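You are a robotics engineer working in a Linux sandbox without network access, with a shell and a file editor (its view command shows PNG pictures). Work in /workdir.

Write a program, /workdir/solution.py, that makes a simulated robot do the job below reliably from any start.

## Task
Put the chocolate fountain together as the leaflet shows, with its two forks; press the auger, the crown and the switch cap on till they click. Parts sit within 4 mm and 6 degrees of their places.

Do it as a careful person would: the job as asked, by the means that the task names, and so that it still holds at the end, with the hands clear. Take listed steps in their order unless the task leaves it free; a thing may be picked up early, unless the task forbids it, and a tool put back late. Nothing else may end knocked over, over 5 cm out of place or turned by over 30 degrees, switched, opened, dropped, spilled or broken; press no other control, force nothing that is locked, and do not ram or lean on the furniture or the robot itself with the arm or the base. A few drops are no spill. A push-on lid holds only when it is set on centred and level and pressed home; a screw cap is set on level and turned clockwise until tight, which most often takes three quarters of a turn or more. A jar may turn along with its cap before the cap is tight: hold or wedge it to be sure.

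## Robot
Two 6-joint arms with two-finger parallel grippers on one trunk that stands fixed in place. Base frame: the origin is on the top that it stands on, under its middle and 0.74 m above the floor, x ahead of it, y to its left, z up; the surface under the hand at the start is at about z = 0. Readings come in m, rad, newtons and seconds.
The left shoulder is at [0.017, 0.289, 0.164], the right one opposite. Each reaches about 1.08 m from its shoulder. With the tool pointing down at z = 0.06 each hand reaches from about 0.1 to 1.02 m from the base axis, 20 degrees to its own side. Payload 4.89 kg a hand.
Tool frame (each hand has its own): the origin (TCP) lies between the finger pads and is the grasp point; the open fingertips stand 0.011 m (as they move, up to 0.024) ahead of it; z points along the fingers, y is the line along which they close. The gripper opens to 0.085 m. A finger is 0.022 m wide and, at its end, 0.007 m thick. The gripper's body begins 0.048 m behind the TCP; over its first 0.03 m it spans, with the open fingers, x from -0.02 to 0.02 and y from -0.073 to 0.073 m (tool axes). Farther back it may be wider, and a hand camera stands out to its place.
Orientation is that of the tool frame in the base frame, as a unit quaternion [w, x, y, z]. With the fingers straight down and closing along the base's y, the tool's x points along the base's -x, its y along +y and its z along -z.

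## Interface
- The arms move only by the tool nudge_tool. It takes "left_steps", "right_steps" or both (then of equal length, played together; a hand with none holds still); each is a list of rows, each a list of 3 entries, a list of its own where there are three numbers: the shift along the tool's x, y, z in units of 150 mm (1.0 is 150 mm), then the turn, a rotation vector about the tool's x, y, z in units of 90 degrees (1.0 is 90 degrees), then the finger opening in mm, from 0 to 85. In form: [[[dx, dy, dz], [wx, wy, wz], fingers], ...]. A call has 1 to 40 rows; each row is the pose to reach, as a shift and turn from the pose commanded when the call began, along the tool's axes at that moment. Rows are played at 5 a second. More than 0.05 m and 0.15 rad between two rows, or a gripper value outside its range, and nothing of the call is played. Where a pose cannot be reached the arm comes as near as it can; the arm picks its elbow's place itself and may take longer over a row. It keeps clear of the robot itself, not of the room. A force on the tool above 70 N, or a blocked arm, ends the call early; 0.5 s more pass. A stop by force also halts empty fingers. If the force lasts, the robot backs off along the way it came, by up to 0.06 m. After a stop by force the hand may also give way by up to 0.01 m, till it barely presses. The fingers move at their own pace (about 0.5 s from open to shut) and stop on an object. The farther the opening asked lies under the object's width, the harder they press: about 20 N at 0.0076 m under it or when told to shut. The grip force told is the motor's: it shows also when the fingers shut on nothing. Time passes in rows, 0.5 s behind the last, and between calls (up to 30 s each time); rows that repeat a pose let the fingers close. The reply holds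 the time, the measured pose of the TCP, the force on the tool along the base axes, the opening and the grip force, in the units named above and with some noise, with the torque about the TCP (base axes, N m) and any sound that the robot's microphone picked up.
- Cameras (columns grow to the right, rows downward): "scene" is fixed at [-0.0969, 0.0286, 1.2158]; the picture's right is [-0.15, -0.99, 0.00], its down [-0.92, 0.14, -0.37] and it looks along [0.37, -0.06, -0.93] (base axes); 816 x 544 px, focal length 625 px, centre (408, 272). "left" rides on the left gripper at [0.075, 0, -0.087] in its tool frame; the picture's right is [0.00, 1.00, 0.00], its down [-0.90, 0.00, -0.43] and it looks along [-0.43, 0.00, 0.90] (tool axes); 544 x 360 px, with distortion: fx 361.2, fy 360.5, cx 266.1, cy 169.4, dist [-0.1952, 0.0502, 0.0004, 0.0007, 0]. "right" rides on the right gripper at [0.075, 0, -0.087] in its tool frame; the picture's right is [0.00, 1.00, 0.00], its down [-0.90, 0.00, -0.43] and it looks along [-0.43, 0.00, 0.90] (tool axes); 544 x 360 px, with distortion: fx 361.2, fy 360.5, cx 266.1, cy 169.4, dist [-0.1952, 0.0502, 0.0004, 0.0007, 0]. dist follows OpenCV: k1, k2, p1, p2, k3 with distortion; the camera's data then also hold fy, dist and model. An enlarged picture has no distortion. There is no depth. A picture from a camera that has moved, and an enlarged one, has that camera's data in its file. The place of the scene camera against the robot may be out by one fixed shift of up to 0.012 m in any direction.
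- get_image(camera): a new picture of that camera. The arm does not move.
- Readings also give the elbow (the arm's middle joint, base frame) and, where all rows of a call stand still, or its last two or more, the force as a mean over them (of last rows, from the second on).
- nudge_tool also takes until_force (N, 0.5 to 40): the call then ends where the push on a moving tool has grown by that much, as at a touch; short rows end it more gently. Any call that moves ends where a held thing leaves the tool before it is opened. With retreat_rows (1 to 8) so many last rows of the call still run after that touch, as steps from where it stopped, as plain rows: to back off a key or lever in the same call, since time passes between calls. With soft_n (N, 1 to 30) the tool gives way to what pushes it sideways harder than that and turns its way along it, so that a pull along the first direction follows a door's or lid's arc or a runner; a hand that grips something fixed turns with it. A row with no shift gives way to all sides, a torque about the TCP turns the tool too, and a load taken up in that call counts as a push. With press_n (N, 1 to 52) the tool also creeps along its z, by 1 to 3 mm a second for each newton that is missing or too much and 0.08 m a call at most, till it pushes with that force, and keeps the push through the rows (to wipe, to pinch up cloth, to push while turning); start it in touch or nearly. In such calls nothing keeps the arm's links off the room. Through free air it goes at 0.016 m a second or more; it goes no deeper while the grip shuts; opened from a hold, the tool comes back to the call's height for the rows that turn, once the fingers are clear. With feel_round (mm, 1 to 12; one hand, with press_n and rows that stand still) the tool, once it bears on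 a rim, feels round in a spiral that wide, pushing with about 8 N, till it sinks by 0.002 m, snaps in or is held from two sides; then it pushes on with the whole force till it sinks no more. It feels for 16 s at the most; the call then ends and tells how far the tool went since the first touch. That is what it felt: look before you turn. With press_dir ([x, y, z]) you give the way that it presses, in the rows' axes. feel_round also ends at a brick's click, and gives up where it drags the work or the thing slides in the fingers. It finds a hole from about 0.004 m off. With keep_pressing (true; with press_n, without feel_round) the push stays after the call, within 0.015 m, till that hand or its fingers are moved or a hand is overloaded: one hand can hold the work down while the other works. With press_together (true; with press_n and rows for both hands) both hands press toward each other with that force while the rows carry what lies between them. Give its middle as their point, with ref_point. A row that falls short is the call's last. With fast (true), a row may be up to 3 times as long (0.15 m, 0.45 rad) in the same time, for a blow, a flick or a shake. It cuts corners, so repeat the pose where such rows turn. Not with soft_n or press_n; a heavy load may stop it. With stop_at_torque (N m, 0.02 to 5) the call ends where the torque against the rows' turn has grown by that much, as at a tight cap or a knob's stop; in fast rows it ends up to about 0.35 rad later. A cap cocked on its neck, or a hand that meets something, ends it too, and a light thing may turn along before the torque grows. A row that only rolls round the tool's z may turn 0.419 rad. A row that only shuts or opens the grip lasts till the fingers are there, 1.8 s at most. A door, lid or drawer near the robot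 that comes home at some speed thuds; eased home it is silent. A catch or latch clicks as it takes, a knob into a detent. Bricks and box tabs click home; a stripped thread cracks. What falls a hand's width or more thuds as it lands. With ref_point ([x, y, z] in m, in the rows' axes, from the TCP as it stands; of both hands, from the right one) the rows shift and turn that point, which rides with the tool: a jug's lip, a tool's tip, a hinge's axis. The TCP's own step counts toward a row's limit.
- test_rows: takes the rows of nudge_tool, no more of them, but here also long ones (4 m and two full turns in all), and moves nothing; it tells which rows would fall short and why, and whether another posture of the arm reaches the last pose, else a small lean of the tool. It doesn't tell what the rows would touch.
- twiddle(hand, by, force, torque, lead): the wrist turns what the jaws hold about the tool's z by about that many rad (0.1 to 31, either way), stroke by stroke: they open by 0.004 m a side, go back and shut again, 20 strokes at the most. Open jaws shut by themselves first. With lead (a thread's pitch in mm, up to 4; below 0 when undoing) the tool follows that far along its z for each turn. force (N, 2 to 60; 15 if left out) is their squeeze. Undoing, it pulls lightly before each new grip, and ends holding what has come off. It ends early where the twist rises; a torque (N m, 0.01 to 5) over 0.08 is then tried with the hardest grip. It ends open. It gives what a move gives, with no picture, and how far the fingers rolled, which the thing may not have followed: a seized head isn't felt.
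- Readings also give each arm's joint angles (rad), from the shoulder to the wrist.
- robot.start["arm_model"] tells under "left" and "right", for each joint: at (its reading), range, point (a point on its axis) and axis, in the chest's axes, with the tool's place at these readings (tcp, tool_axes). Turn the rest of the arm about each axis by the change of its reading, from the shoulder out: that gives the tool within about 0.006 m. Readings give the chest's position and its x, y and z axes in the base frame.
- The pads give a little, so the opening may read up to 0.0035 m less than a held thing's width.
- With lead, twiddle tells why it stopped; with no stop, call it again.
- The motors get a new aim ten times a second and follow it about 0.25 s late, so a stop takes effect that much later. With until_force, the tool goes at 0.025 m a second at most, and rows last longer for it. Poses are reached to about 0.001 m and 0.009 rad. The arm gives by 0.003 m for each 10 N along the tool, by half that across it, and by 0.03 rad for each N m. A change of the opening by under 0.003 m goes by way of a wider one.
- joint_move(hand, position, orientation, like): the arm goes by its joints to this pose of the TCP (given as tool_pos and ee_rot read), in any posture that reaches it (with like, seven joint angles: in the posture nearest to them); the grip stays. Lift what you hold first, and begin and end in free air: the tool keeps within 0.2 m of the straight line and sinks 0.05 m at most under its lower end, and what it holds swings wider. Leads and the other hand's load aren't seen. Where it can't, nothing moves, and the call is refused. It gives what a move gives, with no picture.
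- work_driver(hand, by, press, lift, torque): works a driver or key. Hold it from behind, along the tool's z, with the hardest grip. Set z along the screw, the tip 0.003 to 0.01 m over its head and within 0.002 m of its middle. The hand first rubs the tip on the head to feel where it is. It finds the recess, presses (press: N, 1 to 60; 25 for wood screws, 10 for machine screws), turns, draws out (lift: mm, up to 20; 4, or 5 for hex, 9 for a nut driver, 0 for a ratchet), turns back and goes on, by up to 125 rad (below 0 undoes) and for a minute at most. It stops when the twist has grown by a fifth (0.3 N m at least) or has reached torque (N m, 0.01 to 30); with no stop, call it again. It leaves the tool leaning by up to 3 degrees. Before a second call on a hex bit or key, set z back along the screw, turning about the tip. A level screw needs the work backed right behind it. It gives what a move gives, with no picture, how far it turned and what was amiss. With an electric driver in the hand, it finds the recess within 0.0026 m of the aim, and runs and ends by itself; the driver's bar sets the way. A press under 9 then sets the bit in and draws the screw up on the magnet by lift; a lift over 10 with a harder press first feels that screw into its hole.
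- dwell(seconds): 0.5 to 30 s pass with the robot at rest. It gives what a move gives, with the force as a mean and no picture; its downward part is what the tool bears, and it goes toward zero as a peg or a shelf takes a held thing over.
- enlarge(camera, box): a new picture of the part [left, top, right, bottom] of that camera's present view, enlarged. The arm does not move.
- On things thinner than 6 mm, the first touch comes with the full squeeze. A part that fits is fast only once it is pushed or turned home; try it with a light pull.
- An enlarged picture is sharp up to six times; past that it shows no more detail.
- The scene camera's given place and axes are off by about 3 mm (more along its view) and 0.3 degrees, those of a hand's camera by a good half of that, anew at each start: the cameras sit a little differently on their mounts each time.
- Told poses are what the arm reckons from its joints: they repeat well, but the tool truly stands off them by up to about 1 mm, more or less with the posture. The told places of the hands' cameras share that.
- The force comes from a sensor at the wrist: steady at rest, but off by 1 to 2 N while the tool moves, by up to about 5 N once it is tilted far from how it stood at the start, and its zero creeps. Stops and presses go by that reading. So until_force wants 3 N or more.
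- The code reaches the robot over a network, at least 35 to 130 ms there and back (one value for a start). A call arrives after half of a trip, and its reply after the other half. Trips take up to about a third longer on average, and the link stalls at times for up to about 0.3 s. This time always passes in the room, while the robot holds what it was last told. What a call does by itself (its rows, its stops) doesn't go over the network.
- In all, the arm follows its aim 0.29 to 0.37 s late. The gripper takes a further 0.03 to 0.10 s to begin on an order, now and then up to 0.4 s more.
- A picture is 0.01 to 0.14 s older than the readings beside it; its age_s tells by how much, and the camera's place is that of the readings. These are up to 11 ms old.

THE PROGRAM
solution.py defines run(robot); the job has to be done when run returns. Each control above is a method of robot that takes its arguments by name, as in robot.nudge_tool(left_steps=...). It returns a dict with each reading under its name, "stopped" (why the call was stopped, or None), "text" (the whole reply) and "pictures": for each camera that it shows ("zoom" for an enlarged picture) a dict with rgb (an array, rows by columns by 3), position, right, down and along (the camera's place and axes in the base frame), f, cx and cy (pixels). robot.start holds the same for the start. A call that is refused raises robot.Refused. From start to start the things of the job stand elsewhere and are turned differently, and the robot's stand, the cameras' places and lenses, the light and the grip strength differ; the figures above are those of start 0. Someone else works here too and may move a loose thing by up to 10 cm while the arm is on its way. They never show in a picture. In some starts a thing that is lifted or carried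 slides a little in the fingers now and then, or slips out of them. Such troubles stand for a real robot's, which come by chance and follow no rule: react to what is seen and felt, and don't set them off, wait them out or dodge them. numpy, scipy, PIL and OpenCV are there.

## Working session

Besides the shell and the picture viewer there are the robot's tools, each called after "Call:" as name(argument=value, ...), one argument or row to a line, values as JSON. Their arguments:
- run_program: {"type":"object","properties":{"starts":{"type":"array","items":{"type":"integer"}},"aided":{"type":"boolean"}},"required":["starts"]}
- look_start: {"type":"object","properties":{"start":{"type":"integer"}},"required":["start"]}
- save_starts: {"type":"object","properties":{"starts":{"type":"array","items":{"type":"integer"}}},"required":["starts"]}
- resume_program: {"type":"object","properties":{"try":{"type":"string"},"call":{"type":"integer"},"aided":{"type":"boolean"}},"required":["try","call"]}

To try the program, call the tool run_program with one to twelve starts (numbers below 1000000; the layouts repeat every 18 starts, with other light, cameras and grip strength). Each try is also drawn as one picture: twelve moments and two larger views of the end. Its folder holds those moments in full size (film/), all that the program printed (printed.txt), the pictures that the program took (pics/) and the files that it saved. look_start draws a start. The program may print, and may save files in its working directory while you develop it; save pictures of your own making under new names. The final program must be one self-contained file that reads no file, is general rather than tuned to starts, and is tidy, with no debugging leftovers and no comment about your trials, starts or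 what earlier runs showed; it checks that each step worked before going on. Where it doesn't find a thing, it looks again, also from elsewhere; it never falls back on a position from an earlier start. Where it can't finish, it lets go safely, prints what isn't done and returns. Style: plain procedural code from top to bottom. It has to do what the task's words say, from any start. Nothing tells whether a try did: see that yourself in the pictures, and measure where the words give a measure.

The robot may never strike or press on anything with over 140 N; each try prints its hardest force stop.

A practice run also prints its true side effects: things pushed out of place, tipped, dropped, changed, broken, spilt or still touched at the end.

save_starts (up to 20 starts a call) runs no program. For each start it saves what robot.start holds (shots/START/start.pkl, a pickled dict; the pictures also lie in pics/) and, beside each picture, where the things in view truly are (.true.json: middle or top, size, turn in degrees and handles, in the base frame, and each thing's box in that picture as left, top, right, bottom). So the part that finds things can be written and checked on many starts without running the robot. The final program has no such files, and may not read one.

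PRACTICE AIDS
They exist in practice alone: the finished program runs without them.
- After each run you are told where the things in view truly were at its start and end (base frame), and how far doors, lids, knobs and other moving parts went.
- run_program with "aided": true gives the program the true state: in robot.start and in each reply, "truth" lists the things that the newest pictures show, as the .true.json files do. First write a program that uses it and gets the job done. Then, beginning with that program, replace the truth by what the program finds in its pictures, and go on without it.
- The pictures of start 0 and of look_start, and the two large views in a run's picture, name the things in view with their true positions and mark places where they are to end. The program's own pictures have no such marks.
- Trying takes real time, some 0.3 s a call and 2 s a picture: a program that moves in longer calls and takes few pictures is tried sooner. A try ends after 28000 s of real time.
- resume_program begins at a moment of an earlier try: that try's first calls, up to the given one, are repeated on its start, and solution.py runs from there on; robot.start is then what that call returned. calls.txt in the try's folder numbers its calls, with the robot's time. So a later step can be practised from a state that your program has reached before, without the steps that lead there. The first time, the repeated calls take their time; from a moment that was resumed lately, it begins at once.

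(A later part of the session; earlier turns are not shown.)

```bash
cd /workdir && grep -h GROUND runs/031_*/log.txt | awk '{print $(NF-1),$NF}' | tr '\n' ';'; echo; for s in 143 152 155; do echo "--- $s"; sed -n '/===== basin/,$p' runs/031_start$s/log.txt | grep -E "INJ|TRUTH|examine|next_plan|take|set_down|GAVE|=====|look_round|FAILED|GROUND|>" | grep -v "until_force': 6" | cut -c1-170; done
```

```text
right -1.2;right -1.4;right -1.1;left -0.5;right -0.8;right -0.9;right -1.3;right -1.2;right 0.0;right -1.3;right -1.1;right -1.1;right -1.1;right -1.2;left -0.3;right -0.8;right -0.8;left -0.4;right -1.1;right -1.9;left -0.6;right -1.7;right -1.6;right -1.9;left 0.0;
--- 143
  92  206 put_on  ===== basin True (7s)
 102  225  examine #11 left green fork True mid [ 378.1 -329.4   74.7] t1.6: r0.65 q0.79 t2, r0.64 q0.79 t2, r0.65 q0.79 t2 
 102  225  next_plan #12 green fork: green fork left 3.4 tilt -0 goal None 
 110  242  take #14 green fork True open 12.1/12.0 F23 green fork q0.65 d[ 0.2 -0.6  0. ] | green fork q0.76 d[ 0.1  0.8 -0. ] | green fork q0.70 d[-0.5  1.1 -0. ] 
 111  242    INJECTED DROP green fork [ 335. -222.  159.] d 61
 112  242    > {} [ 323.2 -196.9  216.2] F [ 0.2 -0.9  0.6] o24.0 heard: thud
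 114  246    > {} [ 322.8 -196.9  236.7] F [-0.7 -0.1  0.3] o0.0 heard: thud, thud
 114  247   travel  FAILED left None 
 114  247  carry #15 FAILED 
 138  284  look_round #17 green fork [] 
 138  284  TRUTH green fork {((0.43, -0.39, 0.075), 1), ((0.581, -1.298, -0.734), 90)}
 184  350  look_round #19 green fork ['0.33 [ 328.7 -183.5  125.4] t151.0', '0.29 [ 343.7 -171.8  120. ] t138.7', '0.27 [ 308.8 -148.7  129.7] t160.4', '0.27 [ 338.7 -162
 184  350  TRUTH green fork {((0.43, -0.39, 0.075), 1), ((0.581, -1.298, -0.734), 90)}
 198  394  examine #20 right green fork False mid [ 328.4 -179.6  126.1] t152.3: r0.23 q0.38 t150, r0.01 q0.12 t149, r0.18 q0.31 t152, r0.01 q0.23 t151 
 210  411  examine #21 right green fork False mid [ 306.2 -150.3  127.7] t162.4: r0.22 q0.42 t162, r0.03 q0.33 t158, r0.22 q0.29 t162, r0.02 q0.23 t163 
 222  429  examine #22 right green fork False mid [ 335.3 -162.6  126.4] t148.2: r0.25 q0.42 t147, r0.07 q0.32 t148, r0.20 q0.46 t148, r0.11 q0.44 t152 
 228  433    > {} [462.3 383.8 405.8] F [-0.1  0.   0.7] o85.1 the left forearm leant on something, up to 72 N / hardest press of base, trunk or arm so far: 69 N / stops 
 228  437   travel  FAILED left stopped in row 10 (left hand): the arm was blocked (forearm on something outside); the commanded pose is now the measured one 
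 231  437    > {} [349.7 333.4 396. ] F [-1.5  0.2  1.3] o85.1 hardest press of base, trunk or arm so far: 69 N / stops so far: 1
 234  440    > {} [283.9 120.8 398.2] F [-1.9  0.   1.9] o85.1 hardest press of base, trunk or arm so far: 69 N / stops so far: 1
 237  442    > {} [303.5 285.6 426.4] F [ 0.3  0.1 -0.1] o85.1 hardest press of base, trunk or arm so far: 69 N / stops so far: 1
 238  445   > {} [ 284.2 -131.5  262.7] F [-0.4  0.4  0. ] o85.1 hardest press of base, trunk or arm so far: 69 N / stops so far: 1
 240  447    > {} [ 459.2 -129.1  408.3] F [ 0.8 -0.4 -0.4] o85.1 hardest press of base, trunk or arm so far: 69 N / stops so far: 1
 243  449    > {} [ 459.5 -404.2  406.7] F [ 0.1 -0.3 -0.3] o85.1 hardest press of base, trunk or arm so far: 69 N / stops so far: 1
 246  452    > {} [ 351.  -334.7  396.2] F [-1.  -0.8  0. ] o85.1 hardest press of base, trunk or arm so far: 69 N / stops so far: 1
 249  455    > {} [ 283.5 -120.7  398.3] F [ 0.1 -0.6  0.1] o85.1 hardest press of base, trunk or arm so far: 69 N / stops so far: 1
 252  458    > {} [ 302.9 -286.7  427.2] F [ 0.1  0.2 -0.4] o85.1 hardest press of base, trunk or arm so far: 69 N / stops so far: 1
 252  461 put_on  ===== green fork False (82s)
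 254  461    > {} [ 456.8 -341.8  217.9] F [-0.2 -0.7  0.2] o85.1 hardest press of base, trunk or arm so far: 69 N / stops so far: 1
 257  484    > {} [ 484.6 -391.1  217.9] F [-1.1 -0.8  0.4] o85.1 hardest press of base, trunk or arm so far: 69 N / stops so far: 1
 258  489  examine #24 right yellow fork True mid [ 428.4 -389.4   74.7] t1.8: r0.59 q0.77 t2, r0.59 q0.78 t2, r0.59 q0.79 t2, r0.14 q0.16 t86, r0.16 q0.41 t94 
 258  489  next_plan #25 yellow fork: yellow fork right 3.3 tilt -0 goal None 
 260  489    > {} [ 430.2 -391.   185.4] F [ 0.  -0.8  0.5] o24.0 hardest press of base, trunk or arm so far: 69 N / stops so far: 1
 262  495   > {} [ 430.1 -390.   185.2] F [ 0.  -0.5 -0.2] o24.0 hardest press of base, trunk or arm so far: 69 N / stops so far: 1
 264  500   > {} [ 431.3 -390.4  135.3] F [ 0. -1.  0.] o12.1 hardest press of base, trunk or arm so far: 69 N / stops so far: 1
 266  502   > {} [ 430.9 -390.4  205.3] F [ 0.4 -0.7 -0.2] o0.0 hardest press of base, trunk or arm so far: 69 N / stops so far: 1 / stopped in row 10 (right hand): the h
 266  505  take #27 yellow fork True open 0.0/12.0 F18 yellow fork q0.72 d[ 0.2 -0.   0. ] | yellow fork q0.83 d[-0.3 -0.5 -0. ] | yellow fork q0.84 d[-0.8 -0.   0. ] 
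 266  505  carry #28 FAILED 
 267  505   > {} [ 430.9 -390.4  205.2] F [ 0.2 -1.  -0.5] o12.1 hardest press of base, trunk or arm so far: 69 N / stops so far: 1
 268  506   > {} [ 430.3 -390.5  235.9] F [-0.3 -0.9 -0.6] o12.1 hardest press of base, trunk or arm so far: 69 N / stops so far: 1
 270  508    > {} [ 303.9 -286.8  426.7] F [ 0.   0.1 -1.1] o12.1 hardest press of base, trunk or arm so far: 69 N / stops so far: 1
 272  511    > {} [362.   49.7 301.4] F [0.  0.5 2.2] o85.1 hardest press of base, trunk or arm so far: 69 N / stops so far: 1
 275  514    > {} [429.1 -84.3 307.7] F [0.4 0.5 1. ] o85.1 hardest press of base, trunk or arm so far: 69 N / stops so far: 1
 278  518    > {} [  19.3 -270.8  491.6] F [ 0.3 -0.2  0.4] o12.1 hardest press of base, trunk or arm so far: 69 N / stops so far: 1
 280  522    > {} [ 265.3 -117.1  311.9] F [-0.7  0.9  0.1] o85.1 hardest press of base, trunk or arm so far: 69 N / stops so far: 1
 283  526    > {} [304.4 285.9 427. ] F [ 0.5 -0.4  0.1] o85.1 hardest press of base, trunk or arm so far: 69 N / stops so far: 1
 285  534    > {} [ 399.4 -279.9  322.4] F [-2.7 -0.2  0.6] o85.1 hardest press of base, trunk or arm so far: 69 N / stops so far: 1
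 288  538    > {} [ 525.5 -363.1  327.9] F [-2.1 -0.3  0.1] o85.1 hardest press of base, trunk or arm so far: 69 N / stops so far: 1
 291  542    > {} [ 399.  -473.   331.6] F [ 1.6 -0.3 -0.4] o85.1 hardest press of base, trunk or arm so far: 69 N / stops so far: 1
 292  546  look_round #30 yellow fork ['0.42 [ 432.9 -389.2   74.9] t0.0', '0.06 [ 419.3 -388.7   75.1] t0.0'] 
 292  546  TRUTH yellow fork {((0.43, -0.39, 0.075), 5), ((0.581, -1.298, -0.734), 90)}
 294  546    > {} [ 459.5 -437.5  217.4] F [ 1.7 -0.9 -0.8] o85.1 hardest press of base, trunk or arm so far: 69 N / stops so far: 1
 297  550    > {} [ 488.2 -388.9  217.9] F [ 1.2 -0.8  0.7] o85.1 hardest press of base, trunk or arm so far: 69 N / stops so far: 1
 298  555  examine #31 right yellow fork True mid [ 429.4 -389.8   75.3] t4.9: r0.57 q0.80 t5, r0.57 q0.80 t5, r0.57 q0.80 t5, r0.57 q0.81 t5 
 298  555  next_plan #32 yellow fork: yellow fork right 3.3 tilt 0 goal None 
 300  555    > {} [ 434.7 -390.   185.8] F [ 0.6 -0.9  0.1] o24.0 hardest press of base, trunk or arm so far: 69 N / stops so far: 1
 302  562   > {} [ 434.7 -390.   185.7] F [ 0.6 -0.6 -0.6] o24.0 hardest press of base, trunk or arm so far: 69 N / stops so far: 1
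 304  566   > {} [ 434.6 -389.3  136.2] F [-0.3 -0.4  0. ] o12.1 hardest press of base, trunk or arm so far: 69 N / stops so far: 1
 306  567   > {} [ 434.1 -389.2  205.7] F [ 0.4 -0.4 -0.6] o12.1 hardest press of base, trunk or arm so far: 69 N / stops so far: 1
 306  570  take #34 yellow fork True open 12.1/12.0 F23 yellow fork q0.69 d[-0.1  0.2  0. ] | yellow fork q0.84 d[-0.2 -0.5  0. ] | yellow fork q0.71 d[ 0.6  0.4 -0. ] 
 307  570    INJECTED DROP yellow fork [ 378. -201.  175.] d 40
 308  570    > {} [ 364.6 -177.2  236.4] F [-0.3 -0.9 -0.7] o24.9 heard: thud / hardest press of base, trunk or arm so far: 69 N / stops so far: 1
 309  574    > {} [ 364.3 -177.3  255.6] F [ 1.2 -0.2 -1. ] o0.0 hardest press of base, trunk or arm so far: 69 N / stops so far: 1
 310  575    > {} [ 364.3 -177.2  255.5] F [ 1.6 -0.3 -0.7] o0.0 hardest press of base, trunk or arm so far: 69 N / stops so far: 1
 310  576   travel  FAILED right None 
 310  576  carry #35 FAILED 
 311  576   > {} [ 364.3 -177.2  255.5] F [ 1.5 -0.7 -0.7] o12.1 hardest press of base, trunk or arm so far: 69 N / stops so far: 1
 312  578   > {} [ 364.4 -177.2  286.1] F [ 1.  -1.2 -0.2] o12.1 hardest press of base, trunk or arm so far: 69 N / stops so far: 1
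 314  580    > {} [ 303.4 -286.9  426.3] F [ 0.4 -1.2 -0.5] o12.1 hardest press of base, trunk or arm so far: 69 N / stops so far: 1
 316  582    > {} [361.6  48.8 302.3] F [0.4 0.3 2.1] o85.1 hardest press of base, trunk or arm so far: 69 N / stops so far: 1
 319  585    > {} [429.  -84.2 307.2] F [0.1 0.1 1.3] o85.1 hardest press of base, trunk or arm so far: 69 N / stops so far: 1
 322  589    > {} [  19.7 -271.1  491.8] F [ 0.3 -0.4 -0.1] o12.1 hardest press of base, trunk or arm so far: 69 N / stops so far: 1
 324  593    > {} [ 265.5 -117.3  311.4] F [-0.6  0.  -0.5] o85.1 hardest press of base, trunk or arm so far: 69 N / stops so far: 1
 326  597   > {} [ 265.6 -117.3  311.3] F [-0.6  0.4 -0.4] o85.1 hardest press of base, trunk or arm so far: 69 N / stops so far: 1
 328  601    > {} [384.3  39.4 416.6] F [-0.3 -0.6  0.4] o85.1 hardest press of base, trunk or arm so far: 69 N / stops so far: 1
 331  604    > {} [383.9 313.6 418.4] F [-0.4 -0.6  0. ] o85.1 hardest press of base, trunk or arm so far: 69 N / stops so far: 1
 334  607    > {} [279.8 247.6 398.5] F [-1.3  0.5  0.6] o85.1 hardest press of base, trunk or arm so far: 69 N / stops so far: 1
 337  610    > {} [213.6  34.5 396.6] F [-1.3  1.3  0.4] o85.1 hardest press of base, trunk or arm so far: 69 N / stops so far: 1
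 340  612    > {} [302.4 286.  426.2] F [-0.4 -0.6  0.6] o85.1 hardest press of base, trunk or arm so far: 69 N / stops so far: 1
 341  615   > {} [  19.7 -270.9  491.8] F [ 0.3 -0.8  0. ] o85.1 hardest press of base, trunk or arm so far: 69 N / stops so far: 1
 343  617    > {} [386.2 -40.5 418.5] F [ 0.1 -1.1  0. ] o85.1 hardest press of base, trunk or arm so far: 69 N / stops so far: 1
 346  621    > {} [ 384.4 -314.   420.4] F [-0.7 -0.6 -0.1] o85.1 hardest press of base, trunk or arm so far: 69 N / stops so far: 1
 349  624    > {} [ 280.4 -248.4  400. ] F [-0.9 -1.3  0.2] o85.1 hardest press of base, trunk or arm so far: 69 N / stops so far: 1
 352  626    > {} [213.7 -35.1 397.1] F [-0.8 -1.9 -0.6] o85.1 hardest press of base, trunk or arm so far: 69 N / stops so far: 1
 355  629    > {} [ 303.2 -287.2  426.5] F [ 0.5 -0.9 -0.7] o85.1 hardest press of base, trunk or arm so far: 69 N / stops so far: 1
 357  632    > {} [ 416.  -218.1  219.4] F [ 1.2 -1.3 -0.3] o85.1 hardest press of base, trunk or arm so far: 69 N / stops so far: 1
 360  652    > {} [ 403.4 -139.5  231.3] F [ 0.9 -1.4 -0.1] o85.1 hardest press of base, trunk or arm so far: 69 N / stops so far: 1
 361  656  examine #38 right yellow fork False mid [ 355.9 -167.4   87.7] t0.0: r0.10 q0.37 t6 
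 363  656    > {} [ 304.4 -287.2  427.1] F [ 0.  -1.  -0.5] o85.1 hardest press of base, trunk or arm so far: 69 N / stops so far: 1
 365  661    > {} [389.8 -54.9 315.8] F [1.4 0.6 2.1] o85.1 hardest press of base, trunk or arm so far: 69 N / stops so far: 1
 368  664    > {} [  19.7 -271.1  492. ] F [ 0.3 -0.6 -0.1] o85.1 hardest press of base, trunk or arm so far: 69 N / stops so far: 1
 370  668    > {} [ 280.3 -206.6  332.5] F [ 1.1 -0.3  0.2] o85.1 hardest press of base, trunk or arm so far: 69 N / stops so far: 1
 373  671    > {} [ 446.6 -206.1  330. ] F [-0.3  0.5  1.3] o85.1 hardest press of base, trunk or arm so far: 69 N / stops so far: 1
 374  674  look_round #39 yellow fork ['0.58 [ 369.6 -251.    20.6] t88.4', '0.45 [ 341.1 -225.1   23.8] t97.5', '0.34 [ 359.9 -241.7   22. ] t96.1', '0.21 [ 370.4 -252.9
 374  674  TRUTH yellow fork {((0.372, -0.252, 0.021), 90), ((0.581, -1.298, -0.734), 90)}
 376  674    > {} [303.2 285.  428.3] F [0.8 0.  0.5] o85.1 hardest press of base, trunk or arm so far: 69 N / stops so far: 1
 378  681    > {} [ 346.  -220.6  169. ] F [-1.4 -0.5  0.2] o85.1 hardest press of base, trunk or arm so far: 69 N / stops so far: 1
 381  685    > {} [ 385.4 -288.7  168.3] F [-0.1 -0.7  0.1] o85.1 hardest press of base, trunk or arm so far: 69 N / stops so far: 1
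 384  689    > {} [ 394.4 -218.9  168.6] F [-0.2 -0.8 -0.4] o85.1 hardest press of base, trunk or arm so far: 69 N / stops so far: 1
 387  694    > {} [ 425.1 -283.1  159.9] F [ 0.5 -0.1  0. ] o85.1 hardest press of base, trunk or arm so far: 69 N / stops so far: 1
 388  698  examine #40 right yellow fork True mid [ 370.7 -251.    21. ] t90.0: r0.67 q0.78 t89, r0.66 q0.77 t88, r0.29 q0.41 t96, r0.19 q0.30 t93, r0.08 q0.23 t90, r0.09
 388  698  next_plan #41 yellow fork: yellow fork right -3.3 tilt 90 goal [371.3 441.2   5.9] t90.0 (24s)
 390  698    > {} [ 357.9 -240.2   93.6] F [ 0.8  0.3 -0.5] o23.5 hardest press of base, trunk or arm so far: 69 N / stops so far: 1
 392  730   > {} [ 357.7 -240.2   93.5] F [-0.5 -1.  -0.3] o23.5 hardest press of base, trunk or arm so far: 69 N / stops so far: 1
 393  738   ground_error  GROUND right -1.2 
 395  739   > {} [ 357.6 -239.4   41.7] F [ 0.1 -1.3 -0.8] o12.1 hardest press of base, trunk or arm so far: 69 N / stops so far: 1
 397  740   > {} [ 357.6 -239.4   81.7] F [ 0.  -1.1 -0.5] o12.1 hardest press of base, trunk or arm so far: 69 N / stops so far: 1
 397  743  take #43 yellow fork True open 12.1/11.4 F22 yellow fork q0.74 d[-0.2  0.3  0. ] | yellow fork q0.64 d[ 0.4 -1.  -0.2] | yellow fork q0.69 d[ 0.2 -0.4  0. ] 
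 399  743     > {} [136.1 287.  490.8] F [ 1.5 -0.7  0.9] o85.1 hardest press of base, trunk or arm so far: 69 N / stops so far: 1
 401  745     > {} [368.9 362.   65.4] F [ 0.5 -1.1 -0.3] o12.1 hardest press of base, trunk or arm so far: 69 N / stops so far: 1
 403  752   > {} [372.1 363.4  56. ] F [-0.6 -0.6  0.2] o12.1 hardest press of base, trunk or arm so far: 69 N / stops so far: 1
 404  755   > {} [372.1 364.3  56.1] F [ 0.2 -2.   0.3] o12.1 hardest press of base, trunk or arm so far: 69 N / stops so far: 1
 405  756   > {} [372.  363.4  54.9] F [-0.4  0.  -0.5] o12.1 hardest press of base, trunk or arm so far: 69 N / stops so far: 1
 407  761   > {} [373.2 363.5  25.9] F [-0.3 -1.   0.1] o16.1 hardest press of base, trunk or arm so far: 69 N / stops so far: 1
 408  763   > {'seconds': 3} [373.2 363.5  25.9] F [ 0.1 -0.7 -0.3] o16.1 hardest press of base, trunk or arm so far: 69 N / stops so far: 1
 409  766   > {} [373.2 363.5  25.8] F [ 0.2 -0.6 -0.1] o26.0 hardest press of base, trunk or arm so far: 69 N / stops so far: 1
 410  768   > {} [373.1 363.5  56. ] F [ 1.  -1.4 -0.5] o26.0 hardest press of base, trunk or arm so far: 69 N / stops so far: 1
 410  770  set_down  True [371.3 441.2   5.9] t90.0 
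 412  770    > {} [372.  347.5 155.3] F [ 0.6  0.1 -0.3] o84.7 hardest press of base, trunk or arm so far: 69 N / stops so far: 1
 415  773    > {} [344.2 397.3 155.8] F [ 0.6 -0.1 -0.3] o84.7 hardest press of base, trunk or arm so far: 69 N / stops so far: 1
 418  778    > {} [427.8 380.9 149.2] F [ 1.1 -1.5 -0.5] o84.7 hardest press of base, trunk or arm so far: 69 N / stops so far: 1
< truncated lines 124-191 >
... -1.7 tilt 30 goal [271.9 231.8  15. ] t0.0 (4s)
 421  819  take #56 small tier True open 38.9/38.4 F21 small tier q0.78 d[-0.9 -0.2  0. ] | small tier q0.81 d[-0.3  0.6  0. ] | small tier q0.80 d[-0.2  0.2 -0. ] 
 432  839  set_down  True [271.9 231.8  15. ] t0.0 
 444  859  examine #58 right yellow fork True mid [ 474. -170.   21.] t90.0: r0.65 q0.72 t89, r0.65 q0.70 t89, r0.24 q0.37 t82, r0.13 q0.30 t91, r0.06 q0.32 t2, r0.10 q0.
 444  859 GAVE UP yellow fork
--- 155
  95  200 put_on  ===== basin True (8s)
 105  218  examine #11 left green fork True mid [ 379.5 -330.3   74.7] t1.7: r0.61 q0.78 t2, r0.61 q0.79 t2, r0.61 q0.79 t2, r0.61 q0.78 t2 
 105  218  next_plan #12 green fork: green fork left 3.4 tilt -0 goal None 
 113  235  take #14 green fork True open 12.0/12.0 F22 green fork q0.54 d[0.1 0.3 0. ] | green fork q0.76 d[ 0.8 -0.6 -0. ] | green fork q0.75 d[ 0.   0.5 -0. ] 
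 114  235    INJECTED DROP green fork [ 325. -198.  157.] d 33
 117  240   travel  FAILED left None 
 117  240  carry #15 FAILED 
 138  272  examine #17 left green fork False mid [ 309.8 -168.2   87.7] t0.0: r0.11 q0.35 t5 
 147  284  look_round #18 green fork ['0.02 [ 162.9 -364.1   59.8] t0.0'] 
 147  284  TRUTH green fork {((0.43, -0.39, 0.075), 1), ((0.171, -0.399, 0.014), 98)}
 153  292  examine #19 left green fork False mid [ 162.9 -364.1   59.7] t0.0: r0.02 q0.26 t3, r0.03 q0.22 t1 
 195  372  examine #21 right green fork True mid [ 170.9 -399.4   13.2] t98.2: r0.42 q0.52 t91, r0.49 q0.58 t98, r0.49 q0.58 t98, r0.33 q0.39 t94, r0.07 q0.35 t100, r0.47
 195  372  next_plan #22 green fork: None 
 237  438  examine #24 right green fork True mid [ 170.4 -399.4   13. ] t98.4: r0.45 q0.68 t98, r0.43 q0.47 t88, r0.46 q0.37 t82, r0.39 q0.37 t87, r0.02 q0.16 t1, r0.15 q
 237  438  next_plan #25 green fork: None 
 249  455  examine #26 right green fork True mid [ 170.9 -399.5   13.2] t98.0: r0.49 q0.64 t99, r0.49 q0.64 t96, r0.49 q0.62 t96, r0.43 q0.53 t93, r0.05 q0.19 t2, r0.08 q
 249  455  next_plan #27 green fork: None 
 261  471  examine #28 right green fork True mid [ 170.4 -399.4   13.8] t97.1: r0.47 q0.64 t98, r0.46 q0.46 t82, r0.44 q0.49 t88, r0.36 q0.41 t88, r0.01 q0.16 t1, r0.15 q
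 261  471  next_plan #29 green fork: None 
 267  476    > {} [461.6 382.9 406.8] F [-0.8 -0.1  1. ] o84.8 the left forearm leant on something, up to 68 N / hardest press of base, trunk or arm so far: 66 N / stops 
 267  480   travel  FAILED left stopped in row 10 (left hand): the arm was blocked (forearm on something outside); the commanded pose is now the measured one 
 270  480    > {} [350.2 333.7 396.1] F [ 0.2 -0.5  0.9] o84.8 hardest press of base, trunk or arm so far: 66 N / stops so far: 1
 273  482    > {} [282.9 120.2 397.5] F [-0.5  0.1  0.5] o84.8 hardest press of base, trunk or arm so far: 66 N / stops so far: 1
 276  485    > {} [303.4 286.4 426.2] F [-0.5 -1.1  1.1] o84.8 hardest press of base, trunk or arm so far: 66 N / stops so far: 1
 277  488   > {} [ 290.8 -372.   197.9] F [ 0.9 -0.1 -1.1] o85.2 hardest press of base, trunk or arm so far: 66 N / stops so far: 1
 279  489    > {} [ 459.3 -127.2  407.8] F [-0.5  0.3 -0.7] o85.2 hardest press of base, trunk or arm so far: 66 N / stops so far: 1
 282  494    > {} [ 458.2 -403.4  405.7] F [ 0.2  0.7 -0.5] o85.2 hardest press of base, trunk or arm so far: 66 N / stops so far: 1
 285  497    > {} [ 350.  -334.   396.5] F [ 1.4  0.7 -1. ] o85.2 hardest press of base, trunk or arm so far: 66 N / stops so far: 1
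 288  499    > {} [ 284.1 -119.5  398. ] F [ 1.3  0.5 -1.4] o85.2 hardest press of base, trunk or arm so far: 66 N / stops so far: 1
 291  502    > {} [ 303.2 -285.5  428. ] F [-0.6  0.  -0.3] o85.2 hardest press of base, trunk or arm so far: 66 N / stops so far: 1
 293  504    > {} [ 197.6 -323.   220.1] F [ 0.7  0.7 -0.7] o85.2 hardest press of base, trunk or arm so far: 66 N / stops so far: 1
 296  523    > {} [ 226.  -400.5  156.4] F [ 0.9  0.4 -0.6] o85.2 hardest press of base, trunk or arm so far: 66 N / stops so far: 1
 299  528    > {} [ 256.5 -328.9  206.1] F [ 0.3 -1.  -0.4] o85.2 hardest press of base, trunk or arm so far: 66 N / stops so far: 1
 302  533    > {} [ 240.4 -484.2  206.2] F [ 0.3  0.7 -0.7] o85.2 hardest press of base, trunk or arm so far: 66 N / stops so far: 1
 303  536  examine #31 right green fork True mid [ 169.4 -399.2   13.3] t97.9: r0.48 q0.60 t98, r0.48 q0.60 t98, r0.32 q0.37 t86, r0.37 q0.36 t97, r0.02 q0.07 t2, r0.06 q
 303  536 GAVE UP green fork
 305  536    > {} [ 413.9 -429.4  222. ] F [-1.3 -0.7  0. ] o85.2 hardest press of base, trunk or arm so far: 66 N / stops so far: 1
 308  543    > {} [ 390.6 -386.6  221.9] F [-0.7 -0.6 -0.2] o85.2 hardest press of base, trunk or arm so far: 66 N / stops so far: 1
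 309  549  examine #32 right yellow fork True mid [ 429.9 -389.8   74.7] t1.8: r0.69 q0.82 t2, r0.66 q0.78 t1, r0.70 q0.82 t2 
 309  549  next_plan #33 yellow fork: yellow fork right 3.3 tilt -0 goal None 
 311  549    > {} [ 432.2 -389.9  185.1] F [-0.7 -0.4  0.1] o23.7 hardest press of base, trunk or arm so far: 66 N / stops so far: 1
 313  554   > {} [ 432.2 -389.9  185.1] F [-0.7 -0.5  0.1] o23.7 hardest press of base, trunk or arm so far: 66 N / stops so far: 1
 315  558   > {} [ 432.5 -390.1  135.4] F [-0.7 -0.1  0.3] o12.0 hardest press of base, trunk or arm so far: 66 N / stops so far: 1
 317  560   > {} [ 432.1 -389.9  204.8] F [-0.4 -0.2 -0.5] o12.0 hardest press of base, trunk or arm so far: 66 N / stops so far: 1
 317  563  take #35 yellow fork True open 12.0/12.0 F22 yellow fork q0.76 d[-0.1 -0.1  0. ] | yellow fork q0.81 d[-0.  -0.9 -0. ] | yellow fork q0.85 d[-0.7 -0.3  0. ] 
 318  563    INJECTED DROP yellow fork [ 392. -226.  175.] d 67
 319  563    > {} [ 381.1 -200.9  235.8] F [-0.5 -0.5 -0.4] o24.1 heard: thud / hardest press of base, trunk or arm so far: 66 N / stops so far: 1
 320  566    > {} [ 381.  -201.1  255.4] F [-0.4 -0.2 -0.7] o0.0 hardest press of base, trunk or arm so far: 66 N / stops so far: 1
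 321  567    > {} [ 381.  -201.1  255.4] F [-0.7 -0.3 -0.5] o0.0 hardest press of base, trunk or arm so far: 66 N / stops so far: 1
 321  568   travel  FAILED right None 
 321  568  carry #36 FAILED 
 322  568   > {} [ 381.  -201.1  255.4] F [-0.5 -0.1 -0.4] o12.0 hardest press of base, trunk or arm so far: 66 N / stops so far: 1
 323  570   > {} [ 380.8 -201.2  285.6] F [-0.6 -0.3 -0.4] o12.0 hardest press of base, trunk or arm so far: 66 N / stops so far: 1
 325  572    > {} [ 303.3 -284.3  426.3] F [-0.4  0.  -0.3] o12.0 hardest press of base, trunk or arm so far: 66 N / stops so far: 1
 327  574    > {} [364.5  48.9 301.4] F [-0.7 -0.4  0.4] o84.8 hardest press of base, trunk or arm so far: 66 N / stops so far: 1
 330  577    > {} [430.6 -86.  308.1] F [-1.1  0.2  0.6] o84.8 hardest press of base, trunk or arm so far: 66 N / stops so far: 1
 333  581    > {} [  19.7 -271.   492.6] F [-0.1 -0.2 -0.1] o12.0 hardest press of base, trunk or arm so far: 66 N / stops so far: 1
 335  584    > {} [ 267.1 -117.6  312.6] F [ 0.  -0.5  0.8] o84.8 hardest press of base, trunk or arm so far: 66 N / stops so far: 1
 338  588    > {} [ 297.9 -202.   333.5] F [-0.4  0.   1.2] o84.8 hardest press of base, trunk or arm so far: 66 N / stops so far: 1
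 341  595    > {} [ 420.1 -131.   333.1] F [-1.  -0.6  1. ] o84.8 hardest press of base, trunk or arm so far: 66 N / stops so far: 1
 344  600    > {} [ 407.8 -284.4  331.6] F [0.  0.  1.1] o84.8 hardest press of base, trunk or arm so far: 66 N / stops so far: 1
 345  604  look_round #38 yellow fork ['0.34 [ 532.9 -249.3    4.9] t86.0', '0.30 [ 532.2 -208.9    7.2] t93.8', '0.29 [ 531.7 -232.2    5.6] t90.8', '0.19 [ 526.3 -216.7
 345  604  TRUTH yellow fork {((0.171, -0.399, 0.014), 98), ((0.532, -0.249, 0.006), 90)}
 347  604    > {} [305.7 286.1 428.6] F [ 0.3 -0.4  0.9] o84.8 hardest press of base, trunk or arm so far: 66 N / stops so far: 1
 349  612    > {} [ 515.4 -156.3  206.6] F [ 0.9 -0.8  0. ] o85.2 hardest press of base, trunk or arm so far: 66 N / stops so far: 1
 352  616    > {} [ 558.9 -325.1  211.3] F [-0.1  0.6 -1.2] o85.2 hardest press of base, trunk or arm so far: 66 N / stops so far: 1
 355  619    > {} [ 582.6 -202.1  215.7] F [-0.1 -0.6  0. ] o85.2 hardest press of base, trunk or arm so far: 66 N / stops so far: 1
 358  626    > {} [ 424.6 -232.2  196.6] F [-0.4 -1.  -0.1] o85.2 hardest press of base, trunk or arm so far: 66 N / stops so far: 1
 359  631  examine #39 right yellow fork True mid [ 533.1 -249.7    5.9] t90.0: r0.59 q0.79 t90, r0.58 q0.80 t91, r0.12 q0.32 t2, r0.09 q0.22 t2, r0.08 q0.35 t2, r0.10 q0
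 359  631  next_plan #40 yellow fork: None 
 360  631   > {} [305.7 286.  428.6] F [-0.8 -0.1  1.1] o84.8 hardest press of base, trunk or arm so far: 66 N / stops so far: 1
 362  634    > {} [417.2  80.  440.8] F [-0.4  0.2  0.6] o84.8 hardest press of base, trunk or arm so far: 66 N / stops so far: 1
 365  637    > {} [416.4 354.9 441.7] F [-0.5 -0.5  0.9] o84.8 hardest press of base, trunk or arm so far: 66 N / stops so far: 1
 368  640    > {} [312.3 286.9 425.9] F [0.  0.1 0.4] o84.8 hardest press of base, trunk or arm so far: 66 N / stops so far: 1
 371  642    > {} [245.6  73.2 426.3] F [-0.2  0.6  0.8] o84.8 hardest press of base, trunk or arm so far: 66 N / stops so far: 1
 374  645    > {} [302.9 285.2 426.4] F [-0.7  0.1  1.3] o84.8 hardest press of base, trunk or arm so far: 66 N / stops so far: 1
 375  648   > {} [ 424.7 -232.1  196.7] F [-0.2 -0.9  0.2] o85.2 hardest press of base, trunk or arm so far: 66 N / stops so far: 1
 377  649    > {} [417.1 -79.3 441.8] F [-0.2 -0.3 -0.8] o85.2 hardest press of base, trunk or arm so far: 66 N / stops so far: 1
 380  652    > {} [ 416.3 -354.8  441.8] F [ 0.3 -0.1 -0.4] o85.2 hardest press of base, trunk or arm so far: 66 N / stops so far: 1
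 383  655    > {} [ 312.8 -286.4  427.2] F [ 1.6  0.1 -1.4] o85.2 hardest press of base, trunk or arm so far: 66 N / stops so far: 1
 386  658    > {} [245.1 -72.7 425. ] F [ 1.3 -0.3 -1.1] o85.2 hardest press of base, trunk or arm so far: 66 N / stops so far: 1
 389  660    > {} [ 302.8 -285.6  426.9] F [-0.4 -0.4 -0.5] o85.2 hardest press of base, trunk or arm so far: 66 N / stops so far: 1
 391  663    > {} [ 473.1 -251.1  219.7] F [-0.4 -0.3 -0.5] o85.2 hardest press of base, trunk or arm so far: 66 N / stops so far: 1
 394  681    > {} [ 564.1 -302.3  218.3] F [-0.5 -0.5 -0.7] o85.2 hardest press of base, trunk or arm so far: 66 N / stops so far: 1
 397  685    > {} [ 548.8 -169.9  212.8] F [-0.2 -1.6 -0.1] o85.2 hardest press of base, trunk or arm so far: 66 N / stops so far: 1
 400  689    > {} [ 503.7 -120.7  184.3] F [ 0.5 -1.4  0.2] o85.2 hardest press of base, trunk or arm so far: 66 N / stops so far: 1
 401  692  examine #42 right yellow fork True mid [ 533.1 -249.5    6. ] t90.0: r0.63 q0.65 t90, r0.63 q0.65 t90, r0.35 q0.40 t85, r0.05 q0.38 t3, r0.14 q0.30 t91, r0.61 
 401  692  next_plan #43 yellow fork: None 
 403  692    > {} [ 506.3 -147.   200.7] F [ 0.4 -1.3  0.4] o85.2 hardest press of base, trunk or arm so far: 66 N / stops so far: 1
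 406  696    > {} [ 564.6 -302.1  219.6] F [-0.1 -0.2 -0.6] o85.2 hardest press of base, trunk or arm so far: 66 N / stops so far: 1
 409  699    > {} [ 504.9 -266.2  155. ] F [-0.3 -0.3 -0.3] o85.2 hardest press of base, trunk or arm so far: 66 N / stops so far: 1
 412  704    > {} [ 443.5 -196.8  202.5] F [-0.2 -0.7 -0.3] o85.2 hardest press of base, trunk or arm so far: 66 N / stops so far: 1
 413  707  examine #44 right yellow fork True mid [ 533.  -249.5    5.9] t90.0: r0.60 q0.67 t89, r0.60 q0.68 t89, r0.07 q0.20 t88, r0.16 q0.25 t90, r0.12 q0.24 t89, r0.58
 413  707  next_plan #45 yellow fork: None 
 415  707    > {} [ 517.  -220.3  154.7] F [-0.7 -0.3 -0.4] o85.2 hardest press of base, trunk or arm so far: 66 N / stops so far: 1
 418  712    > {} [ 516.6 -277.5  155. ] F [-0.3 -0.6 -0.3] o85.2 hardest press of base, trunk or arm so far: 66 N / stops so far: 1
 421  718    > {} [ 581.6 -202.4  217.7] F [ 0.2 -0.9 -0.3] o85.2 hardest press of base, trunk or arm so far: 66 N / stops so far: 1
 424  723    > {} [ 572.8 -352.2  198.5] F [-0.5  0.1 -0.6] o85.2 hardest press of base, trunk or arm so far: 66 N / stops so far: 1
 425  726  examine #46 right yellow fork True mid [ 533. -250.    6.] t90.0: r0.57 q0.74 t90, r0.57 q0.74 t90, r0.21 q0.30 t85, r0.10 q0.16 t88, r0.13 q0.30 t6, r0.11 q0.
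 425  726  next_plan #47 yellow fork: None 
 426  726   > {} [303.1 285.  426.4] F [-0.8  0.2  1.3] o84.8 hardest press of base, trunk or arm so far: 66 N / stops so far: 1
 428  729    > {} [384.   39.9 417. ] F [-0.4 -0.2  1.6] o84.8 hardest press of base, trunk or arm so far: 66 N / stops so far: 1
 431  732    > {} [383.5 313.2 418.8] F [-0.4 -0.3  1.3] o84.8 hardest press of base, trunk or arm so far: 66 N / stops so far: 1
 434  735    > {} [279.6 248.2 398.8] F [ 0.1 -0.7  1.1] o84.8 hardest press of base, trunk or arm so far: 66 N / stops so far: 1
 437  737    > {} [213.4  34.5 396.8] F [0.  0.1 0.8] o84.8 hardest press of base, trunk or arm so far: 66 N / stops so far: 1
 440  740    > {} [302.4 285.8 427.3] F [-0.8 -0.8  1.2] o84.8 hardest press of base, trunk or arm so far: 66 N / stops so far: 1
 441  743   > {} [ 573.  -351.9  198.6] F [-0.4 -0.2 -0.4] o85.2 hardest press of base, trunk or arm so far: 66 N / stops so far: 1
 443  744    > {} [387.1 -38.2 416.2] F [ 0.3 -0.3 -1.1] o85.2 hardest press of base, trunk or arm so far: 66 N / stops so far: 1
 446  750    > {} [ 384.1 -312.5  418.7] F [ 0.6 -0.4 -0.9] o85.2 hardest press of base, trunk or arm so far: 66 N / stops so far: 1
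 449  752    > {} [ 280.8 -247.5  399.4] F [ 1.7 -0.3 -1.3] o85.2 hardest press of base, trunk or arm so far: 66 N / stops so far: 1
 452  755    > {} [214.3 -34.3 396.2] F [ 1.3 -0.3 -1.2] o85.2 hardest press of base, trunk or arm so far: 66 N / stops so far: 1
 455  758    > {} [ 302.8 -285.6  426.6] F [ 0.2  0.1 -0.5] o85.2 hardest press of base, trunk or arm so far: 66 N / stops so far: 1
 457  760    > {} [ 473.  -249.9  220.2] F [ 0.  -0.5 -0.5] o85.2 hardest press of base, trunk or arm so far: 66 N / stops so far: 1
 460  780    > {} [ 564.2 -302.5  218.4] F [-0.7 -0.1 -0.5] o85.2 hardest press of base, trunk or arm so far: 66 N / stops so far: 1
 463  785    > {} [ 549.  -170.6  212.7] F [ 0.3 -1.5 -0.5] o85.2 hardest press of base, trunk or arm so far: 66 N / stops so far: 1
 466  789    > {} [ 503.6 -120.4  184.3] F [ 0.7 -1.9  0.6] o85.2 hardest press of base, trunk or arm so far: 66 N / stops so far: 1
 467  791  examine #49 right yellow fork True mid [ 533.  -249.8    6. ] t90.0: r0.66 q0.71 t90, r0.66 q0.68 t90, r0.34 q0.42 t89, r0.06 q0.40 t3, r0.17 q0.34 t93, r0.63 
 467  791 GAVE UP yellow fork
 469  791  > {} [ 304.6 -285.3  427.5] F [ 0.4 -0.7 -1. ] o85.2 hardest press of base, trunk or arm so far: 66 N / stops so far: 1
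```

```bash
cd /workdir && grep -l "leant on" runs/*/log.txt; grep -h "leant on" runs/*/log.txt | cut -c1-150; sed -n 135,182p src/20_robot.py; sed -n 204,250p src/20_robot.py; grep -n "^SURVEY = " -A6 src/60_look.py; grep -n "def find_room" -B42 -A32 src/50_find.py | cut -d- -f2-
```

```text
runs/013_start48/log.txt
runs/021_start29/log.txt
runs/023_start35/log.txt
runs/031_start143/log.txt
runs/031_start155/log.txt
 148  289   > {} [205.6 227.1 235. ] F [-0.5  0.2 -3.3] o52.1 the left upper arm leant on something, up to 9 N
 404  722    > {} [462.1 384.2 406.4] F [ 0.2 -1.4  0.1] o85.1 the left forearm leant on something, up to 70 N / hardest press of base, trunk or arm s
 470  825    > {} [460.9 383.5 405.4] F [ 0.1 -1.1 -0.7] o85.1 the left forearm leant on something, up to 71 N / hardest press of base, trunk or arm s
 561  946    > {} [461.2 384.2 405.3] F [-0.4  0.2  0.6] o85.3 the left forearm leant on something, up to 72 N / hardest press of base, trunk or arm s
 228  433    > {} [462.3 383.8 405.8] F [-0.1  0.   0.7] o85.1 the left forearm leant on something, up to 72 N / hardest press of base, trunk or arm s
 267  476    > {} [461.6 382.9 406.8] F [-0.8 -0.1  1. ] o84.8 the left forearm leant on something, up to 68 N / hardest press of base, trunk or arm s
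    balls += [(wrist + offset * inward, 0.045) for offset in (-0.01, 0.06, WRIST_OFFSET)]
    balls += [(knuckle + offset * link, 0.045) for offset in (-0.025, 0.05, WRIST_LENGTH)]
    balls += [(knuckle + WRIST_LENGTH * link - 0.025 * axes[..., 2], 0.045)]
    return np.stack([np.c_[centre, np.full(len(centre), size)] for centre, size in balls], 1)


def hull_balls(hand, joints, load=None):
    """A few large balls round the hand and its load, for keeping off the robot itself."""
    balls = np.array([(0, 0, -190, 42), (0, 0, -150, 42), (0, 0, -110, 52), (77, 0, -92, 23), (-40, 0, -95, 25),
                      (0, 50, -72, 28), (0, -50, -72, 28), (0, 50, -38, 26), (0, -50, -38, 26), (0, 0, -60, 30),
                      (0, 42, 0, 20), (0, -42, 0, 20), (0, 0, 5, 25)]) * MM
    if load:
        balls = np.r_[balls, placed(part_balls(load[0])[::3] + [0, 0, 0, 0.003], load[1])[0]]
    return placed(balls, tool_poses(hand, joints))


def ball_gap(one, other):
    squares = ((one[:, :, None, :3] ** 2).sum(-1) + (other[:, None, :, :3] ** 2).sum(-1)
               - 2 * one[..., :3] @ other[..., :3].transpose(0, 2, 1))
    return (np.sqrt(abs(squares)) - one[:, :, None, 3] - other[:, None, :, 3]).min((1, 2))


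@lru_cache(None)
def distance_table(piece):
    """Signed distance to a profile, over radius and height, in cells of a quarter millimetre."""
    corners = PROFILES[piece][:, :2]
    cells = (np.r_[corners, corners[:1]] + [0, 0.02]) / 0.00025
    inside = np.zeros(tuple(int(size) + 80 for size in cells.max(0)[::-1]), np.uint8)
    cv2.fillPoly(inside, [np.round(cells).astype(np.int32)], 1)
    outward, inward = (cv2.distanceTransform(mask, cv2.DIST_L2, cv2.DIST_MASK_PRECISE) for mask in (1 - inside, inside))
    return (outward - inward) * 0.00025


def distance_to(name, pose, points):
    local = (points - pose[0]) @ pose[1]
    nearest = np.full(points.shape[:-1], 9.0)
    for planes in BODIES.get(name, ()):
        nearest = np.minimum(nearest, (local @ planes[:, :3].T - planes[:, 3]).max(-1))
    for piece, offset in PIECES.get(name, ()):
        table = distance_table(piece)
        out = np.hypot(local[..., 0] - offset[0], local[..., 1] - offset[1]) / 0.00025
        up = (local[..., 2] + 0.02) / 0.00025
        column, row = np.minimum(out, table.shape[1] - 1), np.clip(up, 0, table.shape[0] - 1)
        beyond = np.hypot(out - column, up - row) * 0.00025
        nearest = np.minimum(nearest, table[(row + 0.5).astype(int), (column + 0.5).astype(int)] + 0.9 * beyond)
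    return nearest



def arm_gap(hand, joints, load=None):
    """How far the arm's links stay from the room, and its hand from its own links and the mast."""
    links, hull = arm_balls(hand, joints), hull_balls(hand, joints, load)
    own = np.minimum(ball_gap(hull, links[:, :22]), ball_gap(links[:, 24:], links[:, :14]))
    own = np.minimum(own, ball_gap(hull, arm_balls(OTHER[hand], joints_now(OTHER[hand]))[:, :3]))
    return np.min([own, gap_to({"mast": WORLD["mast"]}, hull) + 0.008, gap_to(WORLD, links[:, 3:])], 0)


def free_gap(hand, joints):
    """The least gap of the whole arm, with its load, to everything else."""
    load = HELD.get(hand)
    balls = hand_balls(round(ASKED[hand], 3))
    if load:
        balls = np.r_[hand_balls(round(NOW[hand + "_opening"], 3)), placed(part_balls(load[0]), load[1])[0]]
    gaps = np.minimum(gap_to(WORLD, placed(balls, tool_poses(hand, joints))), arm_gap(hand, joints, load) - 0.005)
    return np.minimum(gaps, gap_between_arms(hand, joints, joints_now(OTHER[hand]), load) - 0.015)


9:SURVEY = [((0.36, 0.08, 0.54), (0.50, 0.08, 0), 0), ((0.36, 0.34, 0.54), (0.50, 0.42, 0), 0),
10-          ((0.30, 0.28, 0.54), (0.22, 0.36, 0), -20), ((0.24, 0.08, 0.54), (0.14, 0.12, 0), -30)]
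11-
12-
13-def aimed(eyes, target, headings):
14-    """Tool poses that point the hand's camera at a target."""
15-    along = unit(target - eyes)
        for axis in axes_at(lean, count):
            tries.append(resting_poses(name, centres, axis))
            weights.append(on_wood)
    poses, weights = joined(*tries), np.concatenate(weights)
    if len(weights) > 5000:
        better = np.argsort(-weights * rate(name, poses, views, 3 * MM, every=3))[:5000]
        poses, weights = picked(poses, better), weights[better]
    found = []
    for pose in best_apart(name, poses, weights * rate(name, poses, views, 3 * MM), 3 + 2 * len(ways), 1 + len(ways)):
        level = abs(pose[1][2, 2]) > 0.999
        freedom = slack([3 * MM, 3 * MM, 1.5 * MM]) if level else slack(3 * MM, 3 if height(name) > 0.1 else 8, 4)
        pose, rating = climb(name, pose, views, freedom, [3 * MM, 1.5 * MM, 1 * MM])
        if gap_to(others, placed(part_balls(name), pose))[0] > -0.006:
            found.append((rating * likelihood(name, pose) * wood_round(name, middle(name, pose)[None], views)[0], pose))
    return sorted(found, key=lambda entry: -entry[0])


def find_flat(name, spots, yaws, views):
    """Finds a thing that can only be shifted and turned on the level."""
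    poses = np.repeat(spots, len(yaws), 0), np.tile(yawed(yaws), (len(spots), 1, 1))
    tries = best_apart(name, poses, rate(name, poses, views, 6 * MM, every=2), 4, 4)
    return max((climb(name, pose, views, slack([5 * MM, 5 * MM, 0], spin=1.5), [3 * MM, 1.5 * MM]) for pose in tries),
               key=lambda entry: entry[1])


def find_board(views):
    """The board is the oblong of redder wood under the base."""
    spots = near_spots(WORLD["base"][0], 0.05, 0.002)
    axes = WORLD["base"][1]
    edges = straight_outline("board")
    points, outward = edges[:, :3] @ axes.T, np.cross(UP, edges[:, 3:6]) @ axes.T
    steps, looks = np.zeros((2, len(spots)))
    for view in views:
        hue = np.where(colour_map(view, "wood") > 0.5, view["log"] @ np.float32([-0.7, 1, -0.3]), np.nan)
        for span in (0.003, 0.007):
            inner, outer = (project(view, np.float32(spots[:, None] + points + way * outward)) for way in (-span, span))
            step = sample(hue, *outer[:2]) - sample(hue, *inner[:2])
            seen = in_sight(view, *inner) & in_sight(view, *outer) & np.isfinite(step)
            steps, looks = steps + np.where(seen, np.clip(step, -0.05, 0.05), 0).sum(1), looks + seen.sum(1)
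    return spots[np.argmax(steps / (looks + 1))], axes


166:def find_room(views):
    """Finds the base, the leaflet, the two walls and the board."""
    spots = grid(np.arange(0.1, 0.6, 0.006), np.arange(-0.35, 0.35, 0.006), BOARD_TOP)
    spots = spots[coloured("motor", spots + 0.058 * UP, views, 0.02)]
    if not len(spots):
        return False
    hub = find_flat("motor", spots, np.zeros(1), views)[0][0]
    WORLD["base"], rating = find_flat("base", hub[None], np.arange(0, 360, 2.0), views)
    spots = grid(np.arange(0.1, 0.35, 0.008), np.arange(-0.25, 0.25, 0.016)) + hub * [1, 1, 0]
    WORLD["leaflet"] = find_flat("leaflet", spots, np.arange(-8, 9, 2.0), views)[0]
    views = unexplained(views, {name: WORLD[name] for name in ("base", "leaflet")})
    for name, spots in (("back wall", grid(WORLD["leaflet"][0][0] + np.arange(0.16, 0.35, 0.004), hub[1:2])),
                        ("side wall", grid(hub[:1], np.arange(0.48, 0.85, 0.004)))):
        WORLD[name] = find_flat(name, spots, np.arange(-4, 5, 2.0), views)[0]
    WORLD["board"] = find_board(views)
    return rating > 0.2


def search(name, views, ways, spots=None):
    """Rated poses of a part in what the known things leave of the pictures."""
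    spots = grid(np.arange(-0.1, 0.8, 0.005), np.arange(-0.7, 0.72, 0.005)) if spots is None else spots
    return candidates(name, spots, ways, unexplained(views, world_without(name, holder_of(name))))


def reliefs(cells, things):
    """How high the things reach over each cell: the low ones alone, then all of them."""
    tops = np.zeros(len(cells), np.float32)
    for levels in np.split(np.arange(0, 0.22, 0.002), [16]):
        for level in levels:
            tops[gap_to(things, np.c_[cells + level * UP, 0 * tops][:, None], 0.002) < MM] = level
        yield tops.copy()
```

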